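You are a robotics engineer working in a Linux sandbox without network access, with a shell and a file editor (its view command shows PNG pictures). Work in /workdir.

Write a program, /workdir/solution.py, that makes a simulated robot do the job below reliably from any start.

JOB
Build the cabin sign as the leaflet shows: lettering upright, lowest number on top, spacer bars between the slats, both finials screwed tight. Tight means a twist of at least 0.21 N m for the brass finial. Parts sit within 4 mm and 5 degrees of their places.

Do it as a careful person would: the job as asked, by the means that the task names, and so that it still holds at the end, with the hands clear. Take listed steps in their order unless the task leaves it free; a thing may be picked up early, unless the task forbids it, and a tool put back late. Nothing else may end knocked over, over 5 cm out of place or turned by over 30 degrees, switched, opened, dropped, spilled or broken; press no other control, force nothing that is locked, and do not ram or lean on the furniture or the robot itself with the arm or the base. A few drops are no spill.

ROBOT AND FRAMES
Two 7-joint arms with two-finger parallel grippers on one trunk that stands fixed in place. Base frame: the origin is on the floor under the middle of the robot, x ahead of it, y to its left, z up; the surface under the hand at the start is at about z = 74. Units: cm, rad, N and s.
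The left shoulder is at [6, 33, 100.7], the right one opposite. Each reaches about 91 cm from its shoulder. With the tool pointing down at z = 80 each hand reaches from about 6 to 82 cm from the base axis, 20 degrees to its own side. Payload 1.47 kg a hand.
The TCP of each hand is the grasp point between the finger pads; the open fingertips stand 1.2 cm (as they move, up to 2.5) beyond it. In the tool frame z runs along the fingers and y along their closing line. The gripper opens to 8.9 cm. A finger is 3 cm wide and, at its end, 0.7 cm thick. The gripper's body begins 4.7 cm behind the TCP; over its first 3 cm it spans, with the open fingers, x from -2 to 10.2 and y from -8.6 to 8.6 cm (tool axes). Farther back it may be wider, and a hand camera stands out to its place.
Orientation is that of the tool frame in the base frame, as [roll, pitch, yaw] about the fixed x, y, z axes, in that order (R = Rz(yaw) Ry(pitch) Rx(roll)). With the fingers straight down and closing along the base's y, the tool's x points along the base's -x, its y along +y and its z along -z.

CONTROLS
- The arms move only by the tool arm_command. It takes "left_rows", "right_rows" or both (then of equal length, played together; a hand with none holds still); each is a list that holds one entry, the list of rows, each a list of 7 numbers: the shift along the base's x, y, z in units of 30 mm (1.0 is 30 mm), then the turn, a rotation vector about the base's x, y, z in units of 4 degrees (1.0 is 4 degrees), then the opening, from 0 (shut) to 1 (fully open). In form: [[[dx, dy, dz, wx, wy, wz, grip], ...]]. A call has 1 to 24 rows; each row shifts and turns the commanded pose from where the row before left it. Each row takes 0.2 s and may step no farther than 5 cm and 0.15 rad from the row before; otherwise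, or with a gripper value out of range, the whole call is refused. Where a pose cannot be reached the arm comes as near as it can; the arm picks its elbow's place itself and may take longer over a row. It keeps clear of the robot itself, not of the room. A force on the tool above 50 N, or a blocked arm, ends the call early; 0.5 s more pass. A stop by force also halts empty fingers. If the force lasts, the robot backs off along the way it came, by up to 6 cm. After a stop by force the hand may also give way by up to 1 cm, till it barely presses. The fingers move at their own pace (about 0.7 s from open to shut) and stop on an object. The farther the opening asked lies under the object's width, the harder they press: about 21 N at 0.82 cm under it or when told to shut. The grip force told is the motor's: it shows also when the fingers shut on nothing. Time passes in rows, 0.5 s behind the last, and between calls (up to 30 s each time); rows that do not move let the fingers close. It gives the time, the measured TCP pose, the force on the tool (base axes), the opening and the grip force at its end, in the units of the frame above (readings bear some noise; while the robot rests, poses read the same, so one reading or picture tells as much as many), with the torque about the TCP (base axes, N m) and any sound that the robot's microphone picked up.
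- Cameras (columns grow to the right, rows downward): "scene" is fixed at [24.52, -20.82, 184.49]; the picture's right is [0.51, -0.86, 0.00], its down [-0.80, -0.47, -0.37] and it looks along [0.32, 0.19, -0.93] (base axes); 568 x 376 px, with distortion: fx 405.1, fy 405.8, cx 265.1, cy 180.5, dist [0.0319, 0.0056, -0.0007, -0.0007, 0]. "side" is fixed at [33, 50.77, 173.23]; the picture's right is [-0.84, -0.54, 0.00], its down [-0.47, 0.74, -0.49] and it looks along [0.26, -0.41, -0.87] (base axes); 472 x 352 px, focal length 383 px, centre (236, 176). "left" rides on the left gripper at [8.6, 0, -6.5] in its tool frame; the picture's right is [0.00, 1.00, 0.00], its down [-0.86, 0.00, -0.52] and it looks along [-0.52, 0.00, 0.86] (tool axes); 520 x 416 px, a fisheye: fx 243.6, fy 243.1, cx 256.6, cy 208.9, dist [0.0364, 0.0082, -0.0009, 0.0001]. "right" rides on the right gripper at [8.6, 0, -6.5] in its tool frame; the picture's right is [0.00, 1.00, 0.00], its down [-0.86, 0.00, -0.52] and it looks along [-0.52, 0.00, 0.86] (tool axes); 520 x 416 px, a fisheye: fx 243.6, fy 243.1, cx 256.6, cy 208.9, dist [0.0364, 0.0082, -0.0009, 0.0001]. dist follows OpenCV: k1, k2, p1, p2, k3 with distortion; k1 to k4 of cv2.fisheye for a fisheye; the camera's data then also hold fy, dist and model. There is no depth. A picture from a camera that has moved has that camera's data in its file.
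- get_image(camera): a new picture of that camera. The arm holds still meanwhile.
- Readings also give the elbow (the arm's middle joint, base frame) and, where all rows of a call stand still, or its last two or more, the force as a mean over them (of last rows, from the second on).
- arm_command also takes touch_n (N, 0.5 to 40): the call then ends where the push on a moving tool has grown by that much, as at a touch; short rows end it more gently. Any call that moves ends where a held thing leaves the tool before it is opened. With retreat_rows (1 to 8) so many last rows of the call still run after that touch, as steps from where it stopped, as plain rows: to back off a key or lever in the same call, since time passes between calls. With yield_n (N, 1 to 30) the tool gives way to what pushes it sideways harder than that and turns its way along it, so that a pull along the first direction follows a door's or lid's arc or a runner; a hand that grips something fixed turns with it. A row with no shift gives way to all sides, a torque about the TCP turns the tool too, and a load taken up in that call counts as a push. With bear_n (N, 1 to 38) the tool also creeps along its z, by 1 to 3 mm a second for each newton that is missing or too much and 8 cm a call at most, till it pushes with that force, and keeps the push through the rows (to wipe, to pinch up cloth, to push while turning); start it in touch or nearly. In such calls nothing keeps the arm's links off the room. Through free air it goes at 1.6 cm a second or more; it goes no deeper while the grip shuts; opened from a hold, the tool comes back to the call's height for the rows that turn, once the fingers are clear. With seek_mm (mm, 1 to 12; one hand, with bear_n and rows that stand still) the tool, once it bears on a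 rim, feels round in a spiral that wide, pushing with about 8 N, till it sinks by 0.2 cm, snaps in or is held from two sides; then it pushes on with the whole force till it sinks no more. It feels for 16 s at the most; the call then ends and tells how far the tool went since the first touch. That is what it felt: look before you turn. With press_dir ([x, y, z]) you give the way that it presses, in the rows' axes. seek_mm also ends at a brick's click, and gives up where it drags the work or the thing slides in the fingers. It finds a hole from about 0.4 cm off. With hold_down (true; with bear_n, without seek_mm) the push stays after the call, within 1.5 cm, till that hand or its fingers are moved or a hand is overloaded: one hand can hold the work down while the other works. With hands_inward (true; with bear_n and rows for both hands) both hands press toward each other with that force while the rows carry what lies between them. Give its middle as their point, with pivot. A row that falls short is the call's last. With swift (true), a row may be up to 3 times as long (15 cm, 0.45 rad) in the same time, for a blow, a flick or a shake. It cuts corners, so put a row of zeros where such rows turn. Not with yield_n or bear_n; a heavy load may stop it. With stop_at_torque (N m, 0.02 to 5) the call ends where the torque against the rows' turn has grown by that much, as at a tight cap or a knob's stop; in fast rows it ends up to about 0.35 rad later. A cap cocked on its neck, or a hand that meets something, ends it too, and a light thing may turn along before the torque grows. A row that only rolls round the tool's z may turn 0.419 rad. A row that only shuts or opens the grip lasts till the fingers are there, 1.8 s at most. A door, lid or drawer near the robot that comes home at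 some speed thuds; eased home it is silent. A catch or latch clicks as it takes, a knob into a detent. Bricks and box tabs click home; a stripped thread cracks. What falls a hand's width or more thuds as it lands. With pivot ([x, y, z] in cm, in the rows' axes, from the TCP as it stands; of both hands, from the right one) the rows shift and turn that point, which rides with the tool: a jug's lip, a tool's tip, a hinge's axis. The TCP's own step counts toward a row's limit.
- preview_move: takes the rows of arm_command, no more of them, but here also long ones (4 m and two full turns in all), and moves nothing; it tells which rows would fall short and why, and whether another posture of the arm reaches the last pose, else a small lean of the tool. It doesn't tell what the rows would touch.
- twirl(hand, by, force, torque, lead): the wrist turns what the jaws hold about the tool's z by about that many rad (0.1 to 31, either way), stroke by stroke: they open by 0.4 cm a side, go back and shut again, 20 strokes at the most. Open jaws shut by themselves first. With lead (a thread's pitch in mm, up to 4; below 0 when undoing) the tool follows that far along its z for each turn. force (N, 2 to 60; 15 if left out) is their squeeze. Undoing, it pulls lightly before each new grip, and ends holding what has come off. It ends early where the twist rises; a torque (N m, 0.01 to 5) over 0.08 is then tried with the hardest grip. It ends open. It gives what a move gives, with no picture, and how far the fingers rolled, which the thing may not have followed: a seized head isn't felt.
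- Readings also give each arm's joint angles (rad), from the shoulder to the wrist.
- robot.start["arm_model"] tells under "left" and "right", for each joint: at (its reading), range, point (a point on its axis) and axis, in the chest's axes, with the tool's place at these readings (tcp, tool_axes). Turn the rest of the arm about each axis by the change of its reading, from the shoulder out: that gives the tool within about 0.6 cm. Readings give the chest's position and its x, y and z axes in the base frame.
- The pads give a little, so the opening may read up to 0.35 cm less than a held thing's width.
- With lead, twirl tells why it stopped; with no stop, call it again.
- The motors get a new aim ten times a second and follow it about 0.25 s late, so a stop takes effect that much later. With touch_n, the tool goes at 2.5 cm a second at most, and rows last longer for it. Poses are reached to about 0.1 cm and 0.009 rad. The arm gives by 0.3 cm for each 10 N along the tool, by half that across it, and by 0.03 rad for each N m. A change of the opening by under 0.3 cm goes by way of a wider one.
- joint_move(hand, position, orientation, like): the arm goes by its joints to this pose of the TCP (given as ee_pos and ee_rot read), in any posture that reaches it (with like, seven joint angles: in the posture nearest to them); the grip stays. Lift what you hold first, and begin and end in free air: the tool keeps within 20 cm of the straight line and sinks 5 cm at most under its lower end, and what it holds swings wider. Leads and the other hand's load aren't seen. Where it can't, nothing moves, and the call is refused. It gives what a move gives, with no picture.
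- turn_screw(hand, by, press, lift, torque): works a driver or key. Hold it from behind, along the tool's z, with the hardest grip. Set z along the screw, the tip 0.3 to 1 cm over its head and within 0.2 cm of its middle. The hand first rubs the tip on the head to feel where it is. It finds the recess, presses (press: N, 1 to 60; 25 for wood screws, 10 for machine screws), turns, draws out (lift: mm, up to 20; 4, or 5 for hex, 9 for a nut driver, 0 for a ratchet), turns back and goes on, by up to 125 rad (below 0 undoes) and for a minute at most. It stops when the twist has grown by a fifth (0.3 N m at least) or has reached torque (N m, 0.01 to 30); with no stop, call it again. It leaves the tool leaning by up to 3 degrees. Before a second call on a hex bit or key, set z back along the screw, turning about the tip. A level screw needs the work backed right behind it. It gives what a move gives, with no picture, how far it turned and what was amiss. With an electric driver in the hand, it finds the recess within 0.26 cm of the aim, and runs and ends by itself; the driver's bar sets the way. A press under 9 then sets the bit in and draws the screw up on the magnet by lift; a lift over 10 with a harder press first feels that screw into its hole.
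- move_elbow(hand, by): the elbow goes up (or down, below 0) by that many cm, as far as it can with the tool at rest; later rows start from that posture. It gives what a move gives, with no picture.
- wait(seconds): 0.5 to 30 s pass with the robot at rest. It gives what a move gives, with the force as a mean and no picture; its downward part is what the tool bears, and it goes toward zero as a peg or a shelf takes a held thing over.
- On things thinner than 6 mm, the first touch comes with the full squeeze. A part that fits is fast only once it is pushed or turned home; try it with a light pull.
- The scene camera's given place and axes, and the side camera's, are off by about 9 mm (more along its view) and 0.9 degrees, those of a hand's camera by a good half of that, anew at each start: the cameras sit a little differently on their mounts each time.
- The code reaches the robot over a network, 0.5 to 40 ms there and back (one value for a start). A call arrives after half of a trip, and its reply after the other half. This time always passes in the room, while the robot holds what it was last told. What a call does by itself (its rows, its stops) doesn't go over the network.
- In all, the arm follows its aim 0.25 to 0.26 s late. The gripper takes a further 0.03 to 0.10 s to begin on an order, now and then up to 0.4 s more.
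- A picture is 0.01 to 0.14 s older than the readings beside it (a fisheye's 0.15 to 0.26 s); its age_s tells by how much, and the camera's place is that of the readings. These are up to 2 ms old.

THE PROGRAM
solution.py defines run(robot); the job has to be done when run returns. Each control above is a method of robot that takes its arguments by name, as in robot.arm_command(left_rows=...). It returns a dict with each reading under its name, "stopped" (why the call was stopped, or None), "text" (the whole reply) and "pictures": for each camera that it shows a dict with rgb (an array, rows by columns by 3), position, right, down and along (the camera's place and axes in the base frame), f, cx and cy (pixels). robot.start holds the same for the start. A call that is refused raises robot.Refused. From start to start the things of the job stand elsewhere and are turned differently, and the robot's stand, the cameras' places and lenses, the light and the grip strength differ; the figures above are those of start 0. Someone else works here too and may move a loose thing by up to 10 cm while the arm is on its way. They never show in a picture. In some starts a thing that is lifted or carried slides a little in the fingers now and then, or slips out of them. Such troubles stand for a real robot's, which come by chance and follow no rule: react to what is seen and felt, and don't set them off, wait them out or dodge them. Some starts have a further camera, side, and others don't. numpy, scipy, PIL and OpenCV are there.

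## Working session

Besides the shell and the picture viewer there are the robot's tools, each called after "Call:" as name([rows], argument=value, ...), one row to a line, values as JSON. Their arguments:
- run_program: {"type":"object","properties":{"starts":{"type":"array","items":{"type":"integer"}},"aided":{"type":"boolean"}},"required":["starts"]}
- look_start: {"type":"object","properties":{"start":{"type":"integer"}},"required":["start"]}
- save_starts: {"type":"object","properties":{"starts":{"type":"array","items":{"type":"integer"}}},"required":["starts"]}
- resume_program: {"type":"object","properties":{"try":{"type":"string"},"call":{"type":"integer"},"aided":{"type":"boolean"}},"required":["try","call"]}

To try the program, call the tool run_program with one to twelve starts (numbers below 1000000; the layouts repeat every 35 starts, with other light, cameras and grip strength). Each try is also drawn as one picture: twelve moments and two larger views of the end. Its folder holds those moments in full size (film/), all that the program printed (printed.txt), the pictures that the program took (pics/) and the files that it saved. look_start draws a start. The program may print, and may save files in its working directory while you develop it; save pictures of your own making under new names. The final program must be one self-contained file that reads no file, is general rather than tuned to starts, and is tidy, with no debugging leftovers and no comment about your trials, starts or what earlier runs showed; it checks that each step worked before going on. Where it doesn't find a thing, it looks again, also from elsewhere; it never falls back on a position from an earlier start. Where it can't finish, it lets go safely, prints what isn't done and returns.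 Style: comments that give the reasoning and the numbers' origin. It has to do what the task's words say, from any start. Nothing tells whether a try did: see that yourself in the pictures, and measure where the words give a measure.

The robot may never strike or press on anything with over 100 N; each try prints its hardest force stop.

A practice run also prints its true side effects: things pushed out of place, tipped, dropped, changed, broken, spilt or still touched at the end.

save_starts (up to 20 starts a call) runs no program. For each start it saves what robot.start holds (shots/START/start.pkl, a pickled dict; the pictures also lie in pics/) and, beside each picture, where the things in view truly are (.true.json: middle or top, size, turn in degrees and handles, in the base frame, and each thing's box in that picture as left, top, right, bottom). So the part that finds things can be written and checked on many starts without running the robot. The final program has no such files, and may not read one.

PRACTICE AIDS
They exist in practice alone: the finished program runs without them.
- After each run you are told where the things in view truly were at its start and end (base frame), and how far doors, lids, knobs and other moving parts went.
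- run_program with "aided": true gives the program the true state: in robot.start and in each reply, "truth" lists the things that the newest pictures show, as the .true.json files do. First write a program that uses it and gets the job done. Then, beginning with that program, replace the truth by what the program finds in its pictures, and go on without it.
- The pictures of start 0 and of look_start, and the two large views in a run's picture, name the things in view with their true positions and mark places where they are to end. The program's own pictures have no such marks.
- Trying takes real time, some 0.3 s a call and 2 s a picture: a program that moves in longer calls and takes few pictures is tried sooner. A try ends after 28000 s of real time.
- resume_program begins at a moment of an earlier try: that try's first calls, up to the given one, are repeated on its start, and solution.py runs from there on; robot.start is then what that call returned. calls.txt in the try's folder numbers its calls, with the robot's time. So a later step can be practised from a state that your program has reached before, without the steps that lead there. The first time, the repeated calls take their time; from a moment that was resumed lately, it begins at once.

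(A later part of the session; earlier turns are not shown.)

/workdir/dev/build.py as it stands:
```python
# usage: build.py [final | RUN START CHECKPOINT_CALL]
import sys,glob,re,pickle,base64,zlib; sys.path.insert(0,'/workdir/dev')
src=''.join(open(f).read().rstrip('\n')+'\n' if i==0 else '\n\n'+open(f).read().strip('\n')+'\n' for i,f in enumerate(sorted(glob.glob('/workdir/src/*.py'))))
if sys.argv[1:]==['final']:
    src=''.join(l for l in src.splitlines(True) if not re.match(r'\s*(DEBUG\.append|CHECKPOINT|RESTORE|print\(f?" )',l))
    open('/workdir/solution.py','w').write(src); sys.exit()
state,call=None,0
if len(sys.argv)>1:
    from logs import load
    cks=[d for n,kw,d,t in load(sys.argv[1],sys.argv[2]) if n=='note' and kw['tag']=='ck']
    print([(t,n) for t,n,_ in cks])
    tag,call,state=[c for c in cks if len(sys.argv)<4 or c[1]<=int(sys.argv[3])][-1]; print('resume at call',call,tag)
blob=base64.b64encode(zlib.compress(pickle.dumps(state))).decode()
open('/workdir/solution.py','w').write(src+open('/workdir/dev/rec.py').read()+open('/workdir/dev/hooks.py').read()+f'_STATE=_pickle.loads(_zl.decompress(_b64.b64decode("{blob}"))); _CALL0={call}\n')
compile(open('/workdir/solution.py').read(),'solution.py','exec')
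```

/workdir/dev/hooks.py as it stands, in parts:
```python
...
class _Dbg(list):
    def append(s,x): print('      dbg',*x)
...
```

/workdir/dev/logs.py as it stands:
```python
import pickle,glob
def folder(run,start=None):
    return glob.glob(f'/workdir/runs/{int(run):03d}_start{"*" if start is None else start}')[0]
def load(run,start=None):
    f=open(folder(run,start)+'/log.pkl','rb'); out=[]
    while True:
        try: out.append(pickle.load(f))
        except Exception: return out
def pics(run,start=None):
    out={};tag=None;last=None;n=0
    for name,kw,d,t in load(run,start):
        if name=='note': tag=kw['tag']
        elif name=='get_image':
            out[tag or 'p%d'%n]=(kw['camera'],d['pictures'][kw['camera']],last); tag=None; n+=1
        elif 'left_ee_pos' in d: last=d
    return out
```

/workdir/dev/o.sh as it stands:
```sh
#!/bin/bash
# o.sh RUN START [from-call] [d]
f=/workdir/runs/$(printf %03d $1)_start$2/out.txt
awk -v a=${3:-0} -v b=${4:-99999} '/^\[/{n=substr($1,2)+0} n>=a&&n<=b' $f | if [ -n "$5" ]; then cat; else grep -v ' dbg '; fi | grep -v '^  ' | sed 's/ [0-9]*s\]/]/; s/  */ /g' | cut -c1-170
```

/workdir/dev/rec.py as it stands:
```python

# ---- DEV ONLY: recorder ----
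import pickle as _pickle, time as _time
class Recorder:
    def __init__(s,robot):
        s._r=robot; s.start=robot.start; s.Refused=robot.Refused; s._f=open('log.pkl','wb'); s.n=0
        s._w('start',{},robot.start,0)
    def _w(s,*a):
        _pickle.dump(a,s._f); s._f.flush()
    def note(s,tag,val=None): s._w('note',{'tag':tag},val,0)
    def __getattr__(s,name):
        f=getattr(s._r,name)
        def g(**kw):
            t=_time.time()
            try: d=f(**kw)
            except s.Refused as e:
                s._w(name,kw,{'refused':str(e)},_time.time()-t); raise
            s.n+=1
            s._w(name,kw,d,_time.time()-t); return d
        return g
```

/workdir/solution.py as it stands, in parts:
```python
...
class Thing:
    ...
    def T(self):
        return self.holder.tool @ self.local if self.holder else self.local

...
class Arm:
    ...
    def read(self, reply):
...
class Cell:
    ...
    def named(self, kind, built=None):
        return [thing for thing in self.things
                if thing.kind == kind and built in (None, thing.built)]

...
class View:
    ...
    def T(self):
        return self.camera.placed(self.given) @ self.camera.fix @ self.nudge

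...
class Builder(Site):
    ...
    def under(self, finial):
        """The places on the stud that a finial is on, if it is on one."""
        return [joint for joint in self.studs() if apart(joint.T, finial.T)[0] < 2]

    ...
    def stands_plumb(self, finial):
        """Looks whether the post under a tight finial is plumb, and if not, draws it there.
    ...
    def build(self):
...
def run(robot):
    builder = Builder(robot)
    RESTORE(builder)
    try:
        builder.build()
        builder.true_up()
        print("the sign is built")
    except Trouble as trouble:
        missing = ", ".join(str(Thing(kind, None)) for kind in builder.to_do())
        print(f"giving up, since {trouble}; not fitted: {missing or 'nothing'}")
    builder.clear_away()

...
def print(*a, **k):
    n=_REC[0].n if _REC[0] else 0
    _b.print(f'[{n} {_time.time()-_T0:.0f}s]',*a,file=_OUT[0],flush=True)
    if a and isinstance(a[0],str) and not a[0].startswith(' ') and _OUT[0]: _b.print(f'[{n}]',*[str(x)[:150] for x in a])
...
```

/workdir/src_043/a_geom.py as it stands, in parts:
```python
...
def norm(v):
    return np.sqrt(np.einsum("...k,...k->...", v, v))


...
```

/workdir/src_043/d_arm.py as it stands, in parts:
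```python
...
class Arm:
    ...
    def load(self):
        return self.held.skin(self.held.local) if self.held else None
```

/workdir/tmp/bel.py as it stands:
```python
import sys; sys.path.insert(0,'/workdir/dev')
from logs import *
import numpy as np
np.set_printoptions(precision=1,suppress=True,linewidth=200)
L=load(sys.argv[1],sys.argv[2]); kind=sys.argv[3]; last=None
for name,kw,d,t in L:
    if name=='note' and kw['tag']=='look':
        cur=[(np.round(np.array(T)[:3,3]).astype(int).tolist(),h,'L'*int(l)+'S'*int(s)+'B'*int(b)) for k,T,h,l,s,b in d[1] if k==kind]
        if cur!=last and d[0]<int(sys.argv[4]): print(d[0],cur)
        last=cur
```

```bash
cd /workdir && python dev/build.py 43 2023 509 >/dev/null && python - <<'E'
s=open('/workdir/solution.py').read()
s=s.replace("        builder.build()\n","        fin=[f for f in builder.named('finial') if f.T[2,3]>90][0]; fin.local=builder.under(fin)[0].T; fin.built=fin.level=True\n        return print(builder.stands_plumb(fin),builder.stands_plumb(fin))\n",1)
open('/workdir/solution.py','w').write(s)
E
dev/o.sh 43 2011 100 175 | cut -c1-130; dev/o.sh 43 2026 535 660 | cut -c1-130
```

```text
[123] off [ 0.07 -0.08 2.3 ] turn [-0.34 -0.23 -0.47] hold [-1.05 0. 1.29] mouths [42.85 13.59]
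[127] off [-0.04 -0.09 0.61] turn [0.03 0.2 0.18] hold [-0.97 0.01 1.3 ] mouths [42.86 13.61]
[128] at 0.3 [0.02 0.04 0.33]
[129] entered [-0.07 0.04 -0.18] [-0.9 -0.8 -1.5]
[132] off [-0.02 0.06 -0.18] turn [-0.07 0.24 0.22] hold [-0.96 0. 1.31] mouths [42.84 13.62]
[132] the post did not go in; trying again
[136] off [-0. 0.04 0.62] turn [ 0.07 0.17 -0.32] hold [-0.99 0. 1.29] mouths [42.88 13.62]
[137] at 0.3 [ 0.02 -0.04 0.33]
[138] entered [-0.07 -0.03 -0.14] [-0.9 0.4 -1.2]
[141] off [ 0.08 -0.09 -0.1 ] turn [ 0.03 -0.09 -0.18] hold [-0.96 0. 1.28] mouths [42.82 13.62]
[141] the post did not go in; trying again
[145] off [-0.08 0.05 0.52] turn [ 0.07 -0.1 0.2 ] hold [-0.97 0.01 1.33] mouths [42.87 13.61]
[146] at 0.3 [-0.05 0.08 0.41]
[147] entered [-0.09 0.09 -0.15] [-0.3 0.3 -1.7]
[150] off [-0.06 0.1 -0.17] turn [ 0.01 -0.05 0.25] hold [-0.96 0.01 1.29] mouths [42.86 13.62]
[150] the post did not go in; trying again
[156] off [ 0.03 -0.09 0.66] turn [0.05 0.29 0.11] hold [-0.94 0.01 1.25] mouths [42.85 13.63]
[157] at 0.3 [ 0.11 -0.05 0.32]
[158] entered [ 0.01 0.01 -0.13] [-0.5 -1.1 -1.7]
[161] off [ 0.01 -0.09 -0.09] turn [0.03 0.37 0.05] hold [-0.94 0.01 1.28] mouths [42.83 13.67]
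[161] the post did not go in; trying again
[165] off [-0.06 0.05 0.73] turn [-0.13 0.12 0.07] hold [-0.95 0.02 1.25] mouths [42.86 13.64]
[166] at 0.3 [-0.15 -0.08 0.24]
[167] entered [-0.06 -0.04 -0.69] [ 0. 0.3 -1.5]
[170] off [-0.04 0.02 -0.72] turn [ 0.48 0.13 -0.22] hold [-0.94 0.01 1.28] mouths [42.83 13.63]
[172] seat [-0.7 0.3 0.3] [0.04 0. 0.07]
[535] built True [-0.05 -0.05 0.13] [-0. 0.83 -0. ]
[535] == checkpoint finial
[535] no hand can take the finial to its place
[548] the finial has slipped out of the fingers
[562] review finial [59.02 28.51 76.21] False lost
[562] == checkpoint finial
[571] no hand can take the finial to its place
[581] the finial has slipped out of the fingers
[595] review finial [52.89 15.78 75.53] False lost
[595] == checkpoint finial
[605] no hand can take the finial to its place
[627] the finial has been moved to a free spot
[627] == checkpoint finial
[627] no hand can take the finial to its place
[650] the finial has been moved to a free spot
[650] == checkpoint finial
```

Call:
resume_program(try="043_start2023", call=509)

```text
start 2023: the program ran to its end; ended at 957 s after 12 calls; force stops 0; side effects: none; picture: runs/046_start2023/film.png
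truly, at the start (base frame, cm): sign plinth middle [39.6, 6.6, 75.8], turned 171.0 degrees; grooved post middle [46.5, -8.8, 75.7], turned 68.0 degrees; grooved post middle [32.1, -42.2, 76.1], turned 111.0 degrees; blue name slat middle [36.2, -29.6, 76.6], turned 173.0 degrees; spacer bar middle [36.8, 40.6, 76.2], turned -174.0 degrees; red name slat middle [37.4, -20.5, 76.6], turned 173.0 degrees; spacer bar middle [37.2, 37.0, 76.2], turned -174.0 degrees; black name slat middle [35.6, -34.1, 76.6], turned 173.0 degrees; spacer bar middle [37.5, 33.4, 76.2], turned -174.0 degrees; green name slat middle [36.8, -25.0, 76.6], turned 173.0 degrees; top rail middle [41.6, 28.0, 76.2], turned -174.0 degrees; brass finial middle [53.3, 41.2, 76.9], turned 96.0 degrees; brass finial middle [54.0, 35.1, 76.9], turned 96.0 degrees; spacer board middle [41.0, 33.7, 74.8], turned -84.0 degrees; slat board middle [39.9, -27.8, 75.5], turned -97.0 degrees; cabin sign leaflet middle [70.7, 32.5, 87.3], turned -92.0 degrees
truly, at the end (base frame, cm): sign plinth middle [39.6, 6.6, 75.8], turned 171.0 degrees; grooved post middle [52.4, 4.6, 86.7], turned 168.0 degrees; grooved post middle [26.7, 8.5, 86.7], turned -9.0 degrees; blue name slat middle [39.4, 6.6, 79.4], turned 172.0 degrees; spacer bar middle [39.5, 6.6, 91.4], turned 172.0 degrees; red name slat middle [39.7, 6.6, 84.2], turned 172.0 degrees; spacer bar middle [39.7, 6.6, 86.6], turned 172.0 degrees; black name slat middle [39.5, 6.6, 89.0], turned 172.0 degrees; spacer bar middle [39.6, 6.6, 81.8], turned 172.0 degrees; green name slat middle [39.7, 6.6, 93.8], turned 172.0 degrees; top rail middle [39.6, 6.6, 96.4], turned -8.0 degrees; brass finial middle [53.3, 41.2, 76.9], turned 96.0 degrees;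 brass finial middle [52.4, 4.6, 99.1], turned -109.0 degrees; green plaque middle [12.0, -70.0, 95.7], turned 180.0 degrees; cabin sign leaflet middle [70.7, 32.5, 87.3], turned -92.0 degrees; spacer board middle [41.0, 33.7, 74.8], turned -84.0 degrees
[513] a post leans; drawing it plumb
[521] end; cpu 3 s, wall 16 s
```

```bash
cd /workdir && export OMP_NUM_THREADS=1 && dev/o.sh 46 2023 | cut -c1-100; cat > tmp/q8.py <<'E'
exec(open('/workdir/dev/off.py').read())
L=load(43,2026); n=0
for name,kw,d,t in L[1:]:
    if name=='note' or 'refused' in d: continue
    n+=1
    if 541<=n<=549 or 576<=n<=582 or 611<=n<=615:
        if name!='get_image':
            h='left'
            print(n,name,[k for k in kw if 'rows' in k] or kw.get('hand'),d[h+'_ee_pos'],d[h+'_ee_rot'],d[h+'_contact_force'],d[h+'_finger_gap'],d[h+'_grasp_force'],d.get('heard'),d['stopped'])
        else: print(n,'img')
E
python tmp/q8.py; python tmp/bel.py 43 2026 finial 660 | tail -12; grep -c "slipped out" runs/04[123]_*/out.txt runs/038_*/out.txt | grep -v ":0"; grep -h "slipped out" runs/04[123]_*/out.txt runs/03[0-8]_*/out.txt runs/02[6-8]*/out.txt | sed 's/.*\] *//' | sort | uniq -c
```

```text
[513] lean left [ 0.12 0.69 -0. ]
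[513] a post leans; drawing it plumb
[516] plumb [ 0.12 0.69 -0. ] [-0.01 0.06 0.93] [1. 0.4 0.7]
[521] lean left [ 0.01 0.01 -0. ]
[521] False True
[521] end; cpu 3 s, wall 16 s
541 arm_command ['left_rows'] [66.79, 26.83, 84.66] [3.119, 0.098, -3.023] [0.4, -0.4, 0.5] 4.74 0.0 None None
542 arm_command ['left_rows'] [66.78, 26.84, 84.53] [3.119, 0.098, -3.023] [-0.2, 0.3, 0.4] 4.67 0.0 None None
543 arm_command ['left_rows'] [66.73, 26.89, 77.59] [3.119, 0.098, -3.023] [-0.5, -0.6, -0.4] 4.67 0.0 None None
544 arm_command ['left_rows'] [66.71, 26.9, 77.56] [3.119, 0.098, -3.023] [-0.4, 0.8, 0.4] 2.87 27.9 None None
545 arm_command ['left_rows'] [66.74, 26.97, 84.64] [3.119, 0.096, -3.023] [0.0, 0.4, -0.4] 2.87 27.8 None None
546 joint_move right [66.76, 26.96, 84.64] [3.119, 0.098, -3.025] [-0.2, -0.1, -0.6] 2.87 27.6 None None
547 joint_move left [66.79, 26.9, 91.58] [3.119, 0.098, -3.023] [1.2, 0.3, -0.8] 2.87 28.4 None None
548 joint_move left [64.96, 13.34, 103.33] [-3.131, 0.026, -2.042] [-0.8, -2.5, 1.8] 0.0 22.7 thud stopped (left hand): the held thing left the tool; the commanded pose is now the measured one
549 wait None [65.07, 13.86, 103.07] [-3.135, 0.03, -2.039] [0.2, -0.4, -0.5] 0.0 22.3 None None
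576 arm_command ['left_rows'] [59.08, 28.31, 84.71] [3.121, -0.447, 2.662] [0.1, 0.0, -0.4] 4.71 0.0 None None
577 arm_command ['left_rows'] [59.04, 28.35, 77.68] [3.121, -0.449, 2.662] [-0.1, 0.0, 0.2] 4.71 0.0 None None
578 arm_command ['left_rows'] [59.13, 28.27, 77.76] [3.121, -0.447, 2.662] [0.1, -1.4, 3.2] 2.81 27.9 None None
579 arm_command ['left_rows'] [59.11, 28.35, 84.67] [3.121, -0.447, 2.662] [-0.4, 0.0, -1.6] 2.81 27.9 None None
580 joint_move left [59.17, 28.27, 91.63] [3.123, -0.45, 2.662] [0.6, -0.1, -0.7] 2.81 27.6 None None
581 joint_move left [56.92, 14.38, 108.48] [-2.442, -0.349, 0.089] [-0.8, -2.4, 2.2] 0.0 22.4 thud stopped (left hand): the held thing left the tool; the commanded pose is now the measured one
582 wait None [57.06, 14.79, 108.09] [-2.435, -0.344, 0.096] [-0.1, 0.8, 0.6] 0.0 23.0 None None
611 arm_command ['left_rows'] [53.66, 16.42, 84.2] [-3.075, 0.204, 1.869] [0.2, 0.1, 0.3] 5.95 0.1 None None
612 arm_command ['left_rows'] [53.7, 16.31, 84.21] [-3.049, 0.208, 1.85] [-0.1, 0.0, 0.1] 5.95 0.2 None None
613 arm_command ['left_rows'] [53.72, 16.35, 77.12] [-3.049, 0.208, 1.85] [-0.1, -0.1, -0.3] 5.95 0.0 None None
614 arm_command ['left_rows'] [53.77, 16.33, 77.12] [-3.049, 0.208, 1.85] [0.6, -0.2, -0.4] 4.23 27.5 None None
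615 arm_command ['left_rows'] [53.7, 16.31, 84.22] [-3.049, 0.208, 1.85] [0.6, 0.4, -0.2] 4.23 27.5 None None
534 [([67, 27, 76], None, 'S'), ([35, 5, 100], None, 'SB')]
540 [([67, 27, 76], None, 'S'), ([35, 5, 100], None, 'LSB')]
555 [([65, 15, 102], None, ''), ([35, 5, 100], None, 'LSB')]
565 [([59, 29, 76], None, ''), ([35, 5, 100], None, 'LSB')]
574 [([59, 29, 76], None, 'S'), ([35, 5, 100], None, 'LSB')]
588 [([57, 16, 107], None, ''), ([35, 5, 100], None, 'LSB')]
598 [([53, 16, 76], None, ''), ([35, 5, 100], None, 'LSB')]
610 [([53, 16, 75], None, 'S'), ([35, 5, 100], None, 'LSB')]
620 [([0, -1, 2], 'left', 'S'), ([35, 5, 100], None, 'LSB')]
627 [([50, -13, 75], None, 'LS'), ([35, 5, 100], None, 'LSB')]
643 [([1, 0, 1], 'right', 'S'), ([35, 5, 100], None, 'LSB')]
650 [([44, -12, 77], None, 'LS'), ([35, 5, 100], None, 'LSB')]
runs/041_start2001/out.txt:3
runs/041_start2002/out.txt:1
runs/041_start2004/out.txt:1
runs/041_start2006/out.txt:2
runs/041_start2009/out.txt:1
runs/041_start2010/out.txt:4
runs/042_start2003/out.txt:3
runs/042_start2012/out.txt:1
runs/042_start2014/out.txt:1
runs/042_start2016/out.txt:1
runs/042_start2019/out.txt:2
runs/043_start2025/out.txt:1
runs/043_start2026/out.txt:3
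runs/043_start2027/out.txt:1
runs/043_start2031/out.txt:2
runs/038_start1073/out.txt:1
runs/038_start1075/out.txt:1
runs/038_start1079/out.txt:1
runs/038_start1081/out.txt:1
     25 the finial has slipped out of the fingers
      8 the post has slipped out of the fingers
      7 the rail has slipped out of the fingers
      4 the slat 12 has slipped out of the fingers
      3 the slat 14 has slipped out of the fingers
      2 the slat 16 has slipped out of the fingers
      4 the slat 18 has slipped out of the fingers
      4 the spacer has slipped out of the fingers
```

```bash
cd /workdir && export OMP_NUM_THREADS=1 && cat > tmp/q9.py <<'E'
import sys,glob,pickle,collections; sys.path.insert(0,'/workdir/dev')
import numpy as np
from logs import load
np.set_printoptions(precision=1,suppress=True)
rows=[]
for d in sorted(glob.glob('/workdir/runs/0*_start*')):
    r,s=d.split('/')[-1].split('_start')
    if int(r) not in (27,28,30,38,41,42,43): continue
    try: L=load(int(r),int(s))
    except Exception: continue
    things=[]; n=0; cur={}
    for name,kw,dd,t in L[1:]:
        if name=='note':
            if kw['tag']=='look': things=dd[1]
            continue
        if 'refused' in dd: continue
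        n+=1
        if name=='get_image': continue
        for h in ('left','right'):
            g,f=dd[h+'_finger_gap'],dd[h+'_grasp_force']; p=np.array(dd[h+'_ee_pos'])
            if h not in cur and f>10 and g>.5 and p[2]<83 and things:
                from scipy.spatial.transform import Rotation as R
                loose=[(k,np.array(T)) for k,T,hh,*_ in things if not hh and 'board' not in k and k!='plinth']
                k,T=min(loose,key=lambda x:np.linalg.norm(x[1][:3,3]-p)*(3 if x[0]=='finial' else 1))
                M=R.from_euler('xyz',dd[h+'_ee_rot']).as_matrix()
                cur[h]=dict(run=f'{r}:{s}',n=n,kind=k,at=(T[:3,3]-p)@M,ax=T[:3,2]@M,g=g,f=f,t=dd['clock'])
            elif h in cur and (g<.3 or f<5):
                c=cur.pop(h); c.update(slip=g<.3,dt=dd['clock']-c['t'],how=name,z=p[2]); rows.append(c)
pickle.dump(rows,open('/workdir/tmp/slips.pkl','wb'))
C=collections.defaultdict(lambda:[0,0])
slippy={c['run'] for c in rows if c['slip']}
for c in rows:
    k=c['kind'] if c['kind']!='finial' else ('finial','axial' if c['ax'][2]<-.8 else 'aslant')
    C[k][0]+=c['slip']; C[k][1]+=1
print(dict(C),len(slippy),len({c['run'] for c in rows}))
for c in rows:
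    if c['slip']: print(c['run'],c['n'],c['kind'],*( (c['at'],c['ax']) if c['kind']=='finial' else ()),c['g'],round(c['dt'],1),c['how'],round(c['z']))
E
python tmp/q9.py
```

```text
{'rail': [7, 106], 'post': [8, 197], 'blue': [3, 85], 'spacer': [2, 248], 'red': [2, 119], 'black': [2, 83], 'green': [3, 83], ('finial', 'axial'): [16, 212], ('finial', 'aslant'): [6, 22]} 31 84
027:113 327 red 1.2 3.7 arm_command 86
027:37 419 finial [-0.  -0.1  1.1] [ 0.  0. -1.] 2.84 6.4 joint_move 102
027:49 469 finial [-0.1  0.1  1. ] [ 0. -0. -1.] 2.86 7.4 joint_move 102
027:49 566 finial [0.1 0.  1.1] [ 0.  0. -1.] 2.83 3.3 arm_command 85
027:50 64 post 3.38 7.0 joint_move 94
027:50 755 finial [ 0.1 -0.1  1. ] [-0.  0. -1.] 2.84 12.5 joint_move 95
027:50 791 finial [-0.5 -0.1  1.4] [-1. -0.  0.] 2.8 2.8 arm_command 83
027:53 521 finial [0.1 0.1 1.1] [-0.  0. -1.] 2.79 3.1 arm_command 84
027:93 243 red 1.19 3.0 arm_command 84
028:55 128 post 3.39 3.5 arm_command 84
028:55 304 spacer 1.18 3.3 arm_command 85
028:55 559 rail 4.2 3.9 arm_command 84
028:60 607 finial [ 0.  -0.1  1.1] [ 0. -0. -1.] 2.87 7.0 joint_move 103
028:63 52 post 3.39 2.8 arm_command 82
028:67 455 rail 4.18 2.0 arm_command 81
028:67 487 rail 4.2 2.3 arm_command 82
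028:69 445 finial [0.1 0.  1.1] [-0. -0. -1.] 2.84 8.1 joint_move 102
030:72 144 blue 1.19 3.6 arm_command 86
038:1073 118 post 3.39 2.6 arm_command 82
038:1075 390 spacer 1.23 2.2 arm_command 82
038:1079 482 finial [0.  0.1 1.1] [-0. -0. -1.] 2.83 3.8 arm_command 86
038:1081 323 black 1.2 10.1 joint_move 102
041:2001 204 blue 1.19 3.3 arm_command 86
041:2001 489 rail 4.21 2.2 arm_command 81
041:2001 521 rail 4.23 3.5 arm_command 84
041:2002 515 finial [ 0.1 -0.1  1.1] [ 0.  0. -1.] 2.86 2.6 arm_command 83
041:2004 377 green 1.19 2.7 arm_command 84
041:2006 220 blue 1.2 6.2 joint_move 86
041:2006 545 green 1.2 5.7 joint_move 112
041:2009 139 post 3.41 6.8 joint_move 99
041:2010 470 finial [-0.1  0.1  1.1] [ 0. -0. -1.] 2.84 9.6 joint_move 104
041:2010 508 finial [-0.2  0.2  1. ] [-0. -0. -1.] 2.85 3.3 arm_command 86
041:2010 541 finial [ 1.1 -0.2  1.7] [ 0.8 -0.  -0.5] 2.89 6.8 joint_move 92
041:2010 990 finial [0.7 0.1 1.5] [ 0.9  0.  -0.5] 2.78 2.1 arm_command 81
042:2003 479 rail 4.18 2.0 arm_command 81
042:2003 596 finial [-0.  -0.1  1. ] [ 0.  0. -1.] 2.83 3.6 arm_command 86
042:2003 626 finial [0.6 0.  1.3] [ 0.8  0.  -0.6] 2.86 14.0 joint_move 110
042:2012 501 finial [-0.1 -0.   1.1] [-0. -0. -1.] 2.83 8.4 joint_move 104
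042:2014 447 finial [ 0.1 -0.1  1. ] [ 0.  0. -1.] 2.86 7.3 joint_move 102
042:2016 310 black 1.2 9.6 joint_move 102
042:2019 128 post 3.38 2.8 arm_command 84
042:2019 159 post 3.41 2.9 arm_command 83
043:2025 238 post 3.43 2.7 arm_command 82
043:2026 470 finial [-0.  0.  1.] [-0.  0. -1.] 2.81 6.8 joint_move 98
043:2026 544 finial [-0.6 -0.   1.4] [-1. -0. -0.] 2.87 11.4 joint_move 103
043:2026 578 finial [-0.5  0.1  1.5] [-0.9  0.  -0.5] 2.81 8.3 joint_move 108
043:2027 441 rail 4.19 2.3 arm_command 82
043:2031 370 green 1.19 9.5 joint_move 105
043:2031 544 finial [-0.1 -0.2  1.2] [-0.  0. -1.] 2.74 6.8 joint_move 103
```

```bash
cd /workdir && python dev/build.py final && python tmp/lint.py | cut -c1-900; awk 'length>100' solution.py; wc -l solution.py; cp -r src src_047; cp solution.py tmp/solution_047.py
```

```text
undefined call refusal
undefined true_up trouble
undefined mount reason
undefined build trouble
undefined run trouble
['        self.grooves = np.zeros(4)  # what earlier pictures said for each face of a post', '    """A step did not go as planned. Whoever catches this looks again and tries anew."""', '        T, starts, ends = self.skeleton(self.q if q is None else q)', '        for a, b, r in zip(starts[0], ends[0], 0.9 * self.LINK_RADII):', '        for T, starts, ends in zip(*self.skeleton(postures)):', '            links = (starts + share * (ends - starts)).reshape(-1, 3)', '        for earlier in thing.laid_at:  # if it has to be moved again, that spot was no good', '            cost += 2 * (norm(spots - earlier) < 6)']
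        thing.setbacks += joint.screwed  # a thread doesn't take 4 degrees askew, however often tried
2905 solution.py
```

```bash
cd /workdir && python - <<'E'
import sys; sys.path.insert(0,'dev'); from ed import *
sub('m_sign',"  # a thread doesn't take 4 degrees askew, however often tried","  # no thread takes 4 degrees askew, however often tried")
E
python dev/build.py final && awk 'length>100' solution.py; cp src/* src_047/; cp solution.py tmp/solution_047.py
```

```text
(no output)
```

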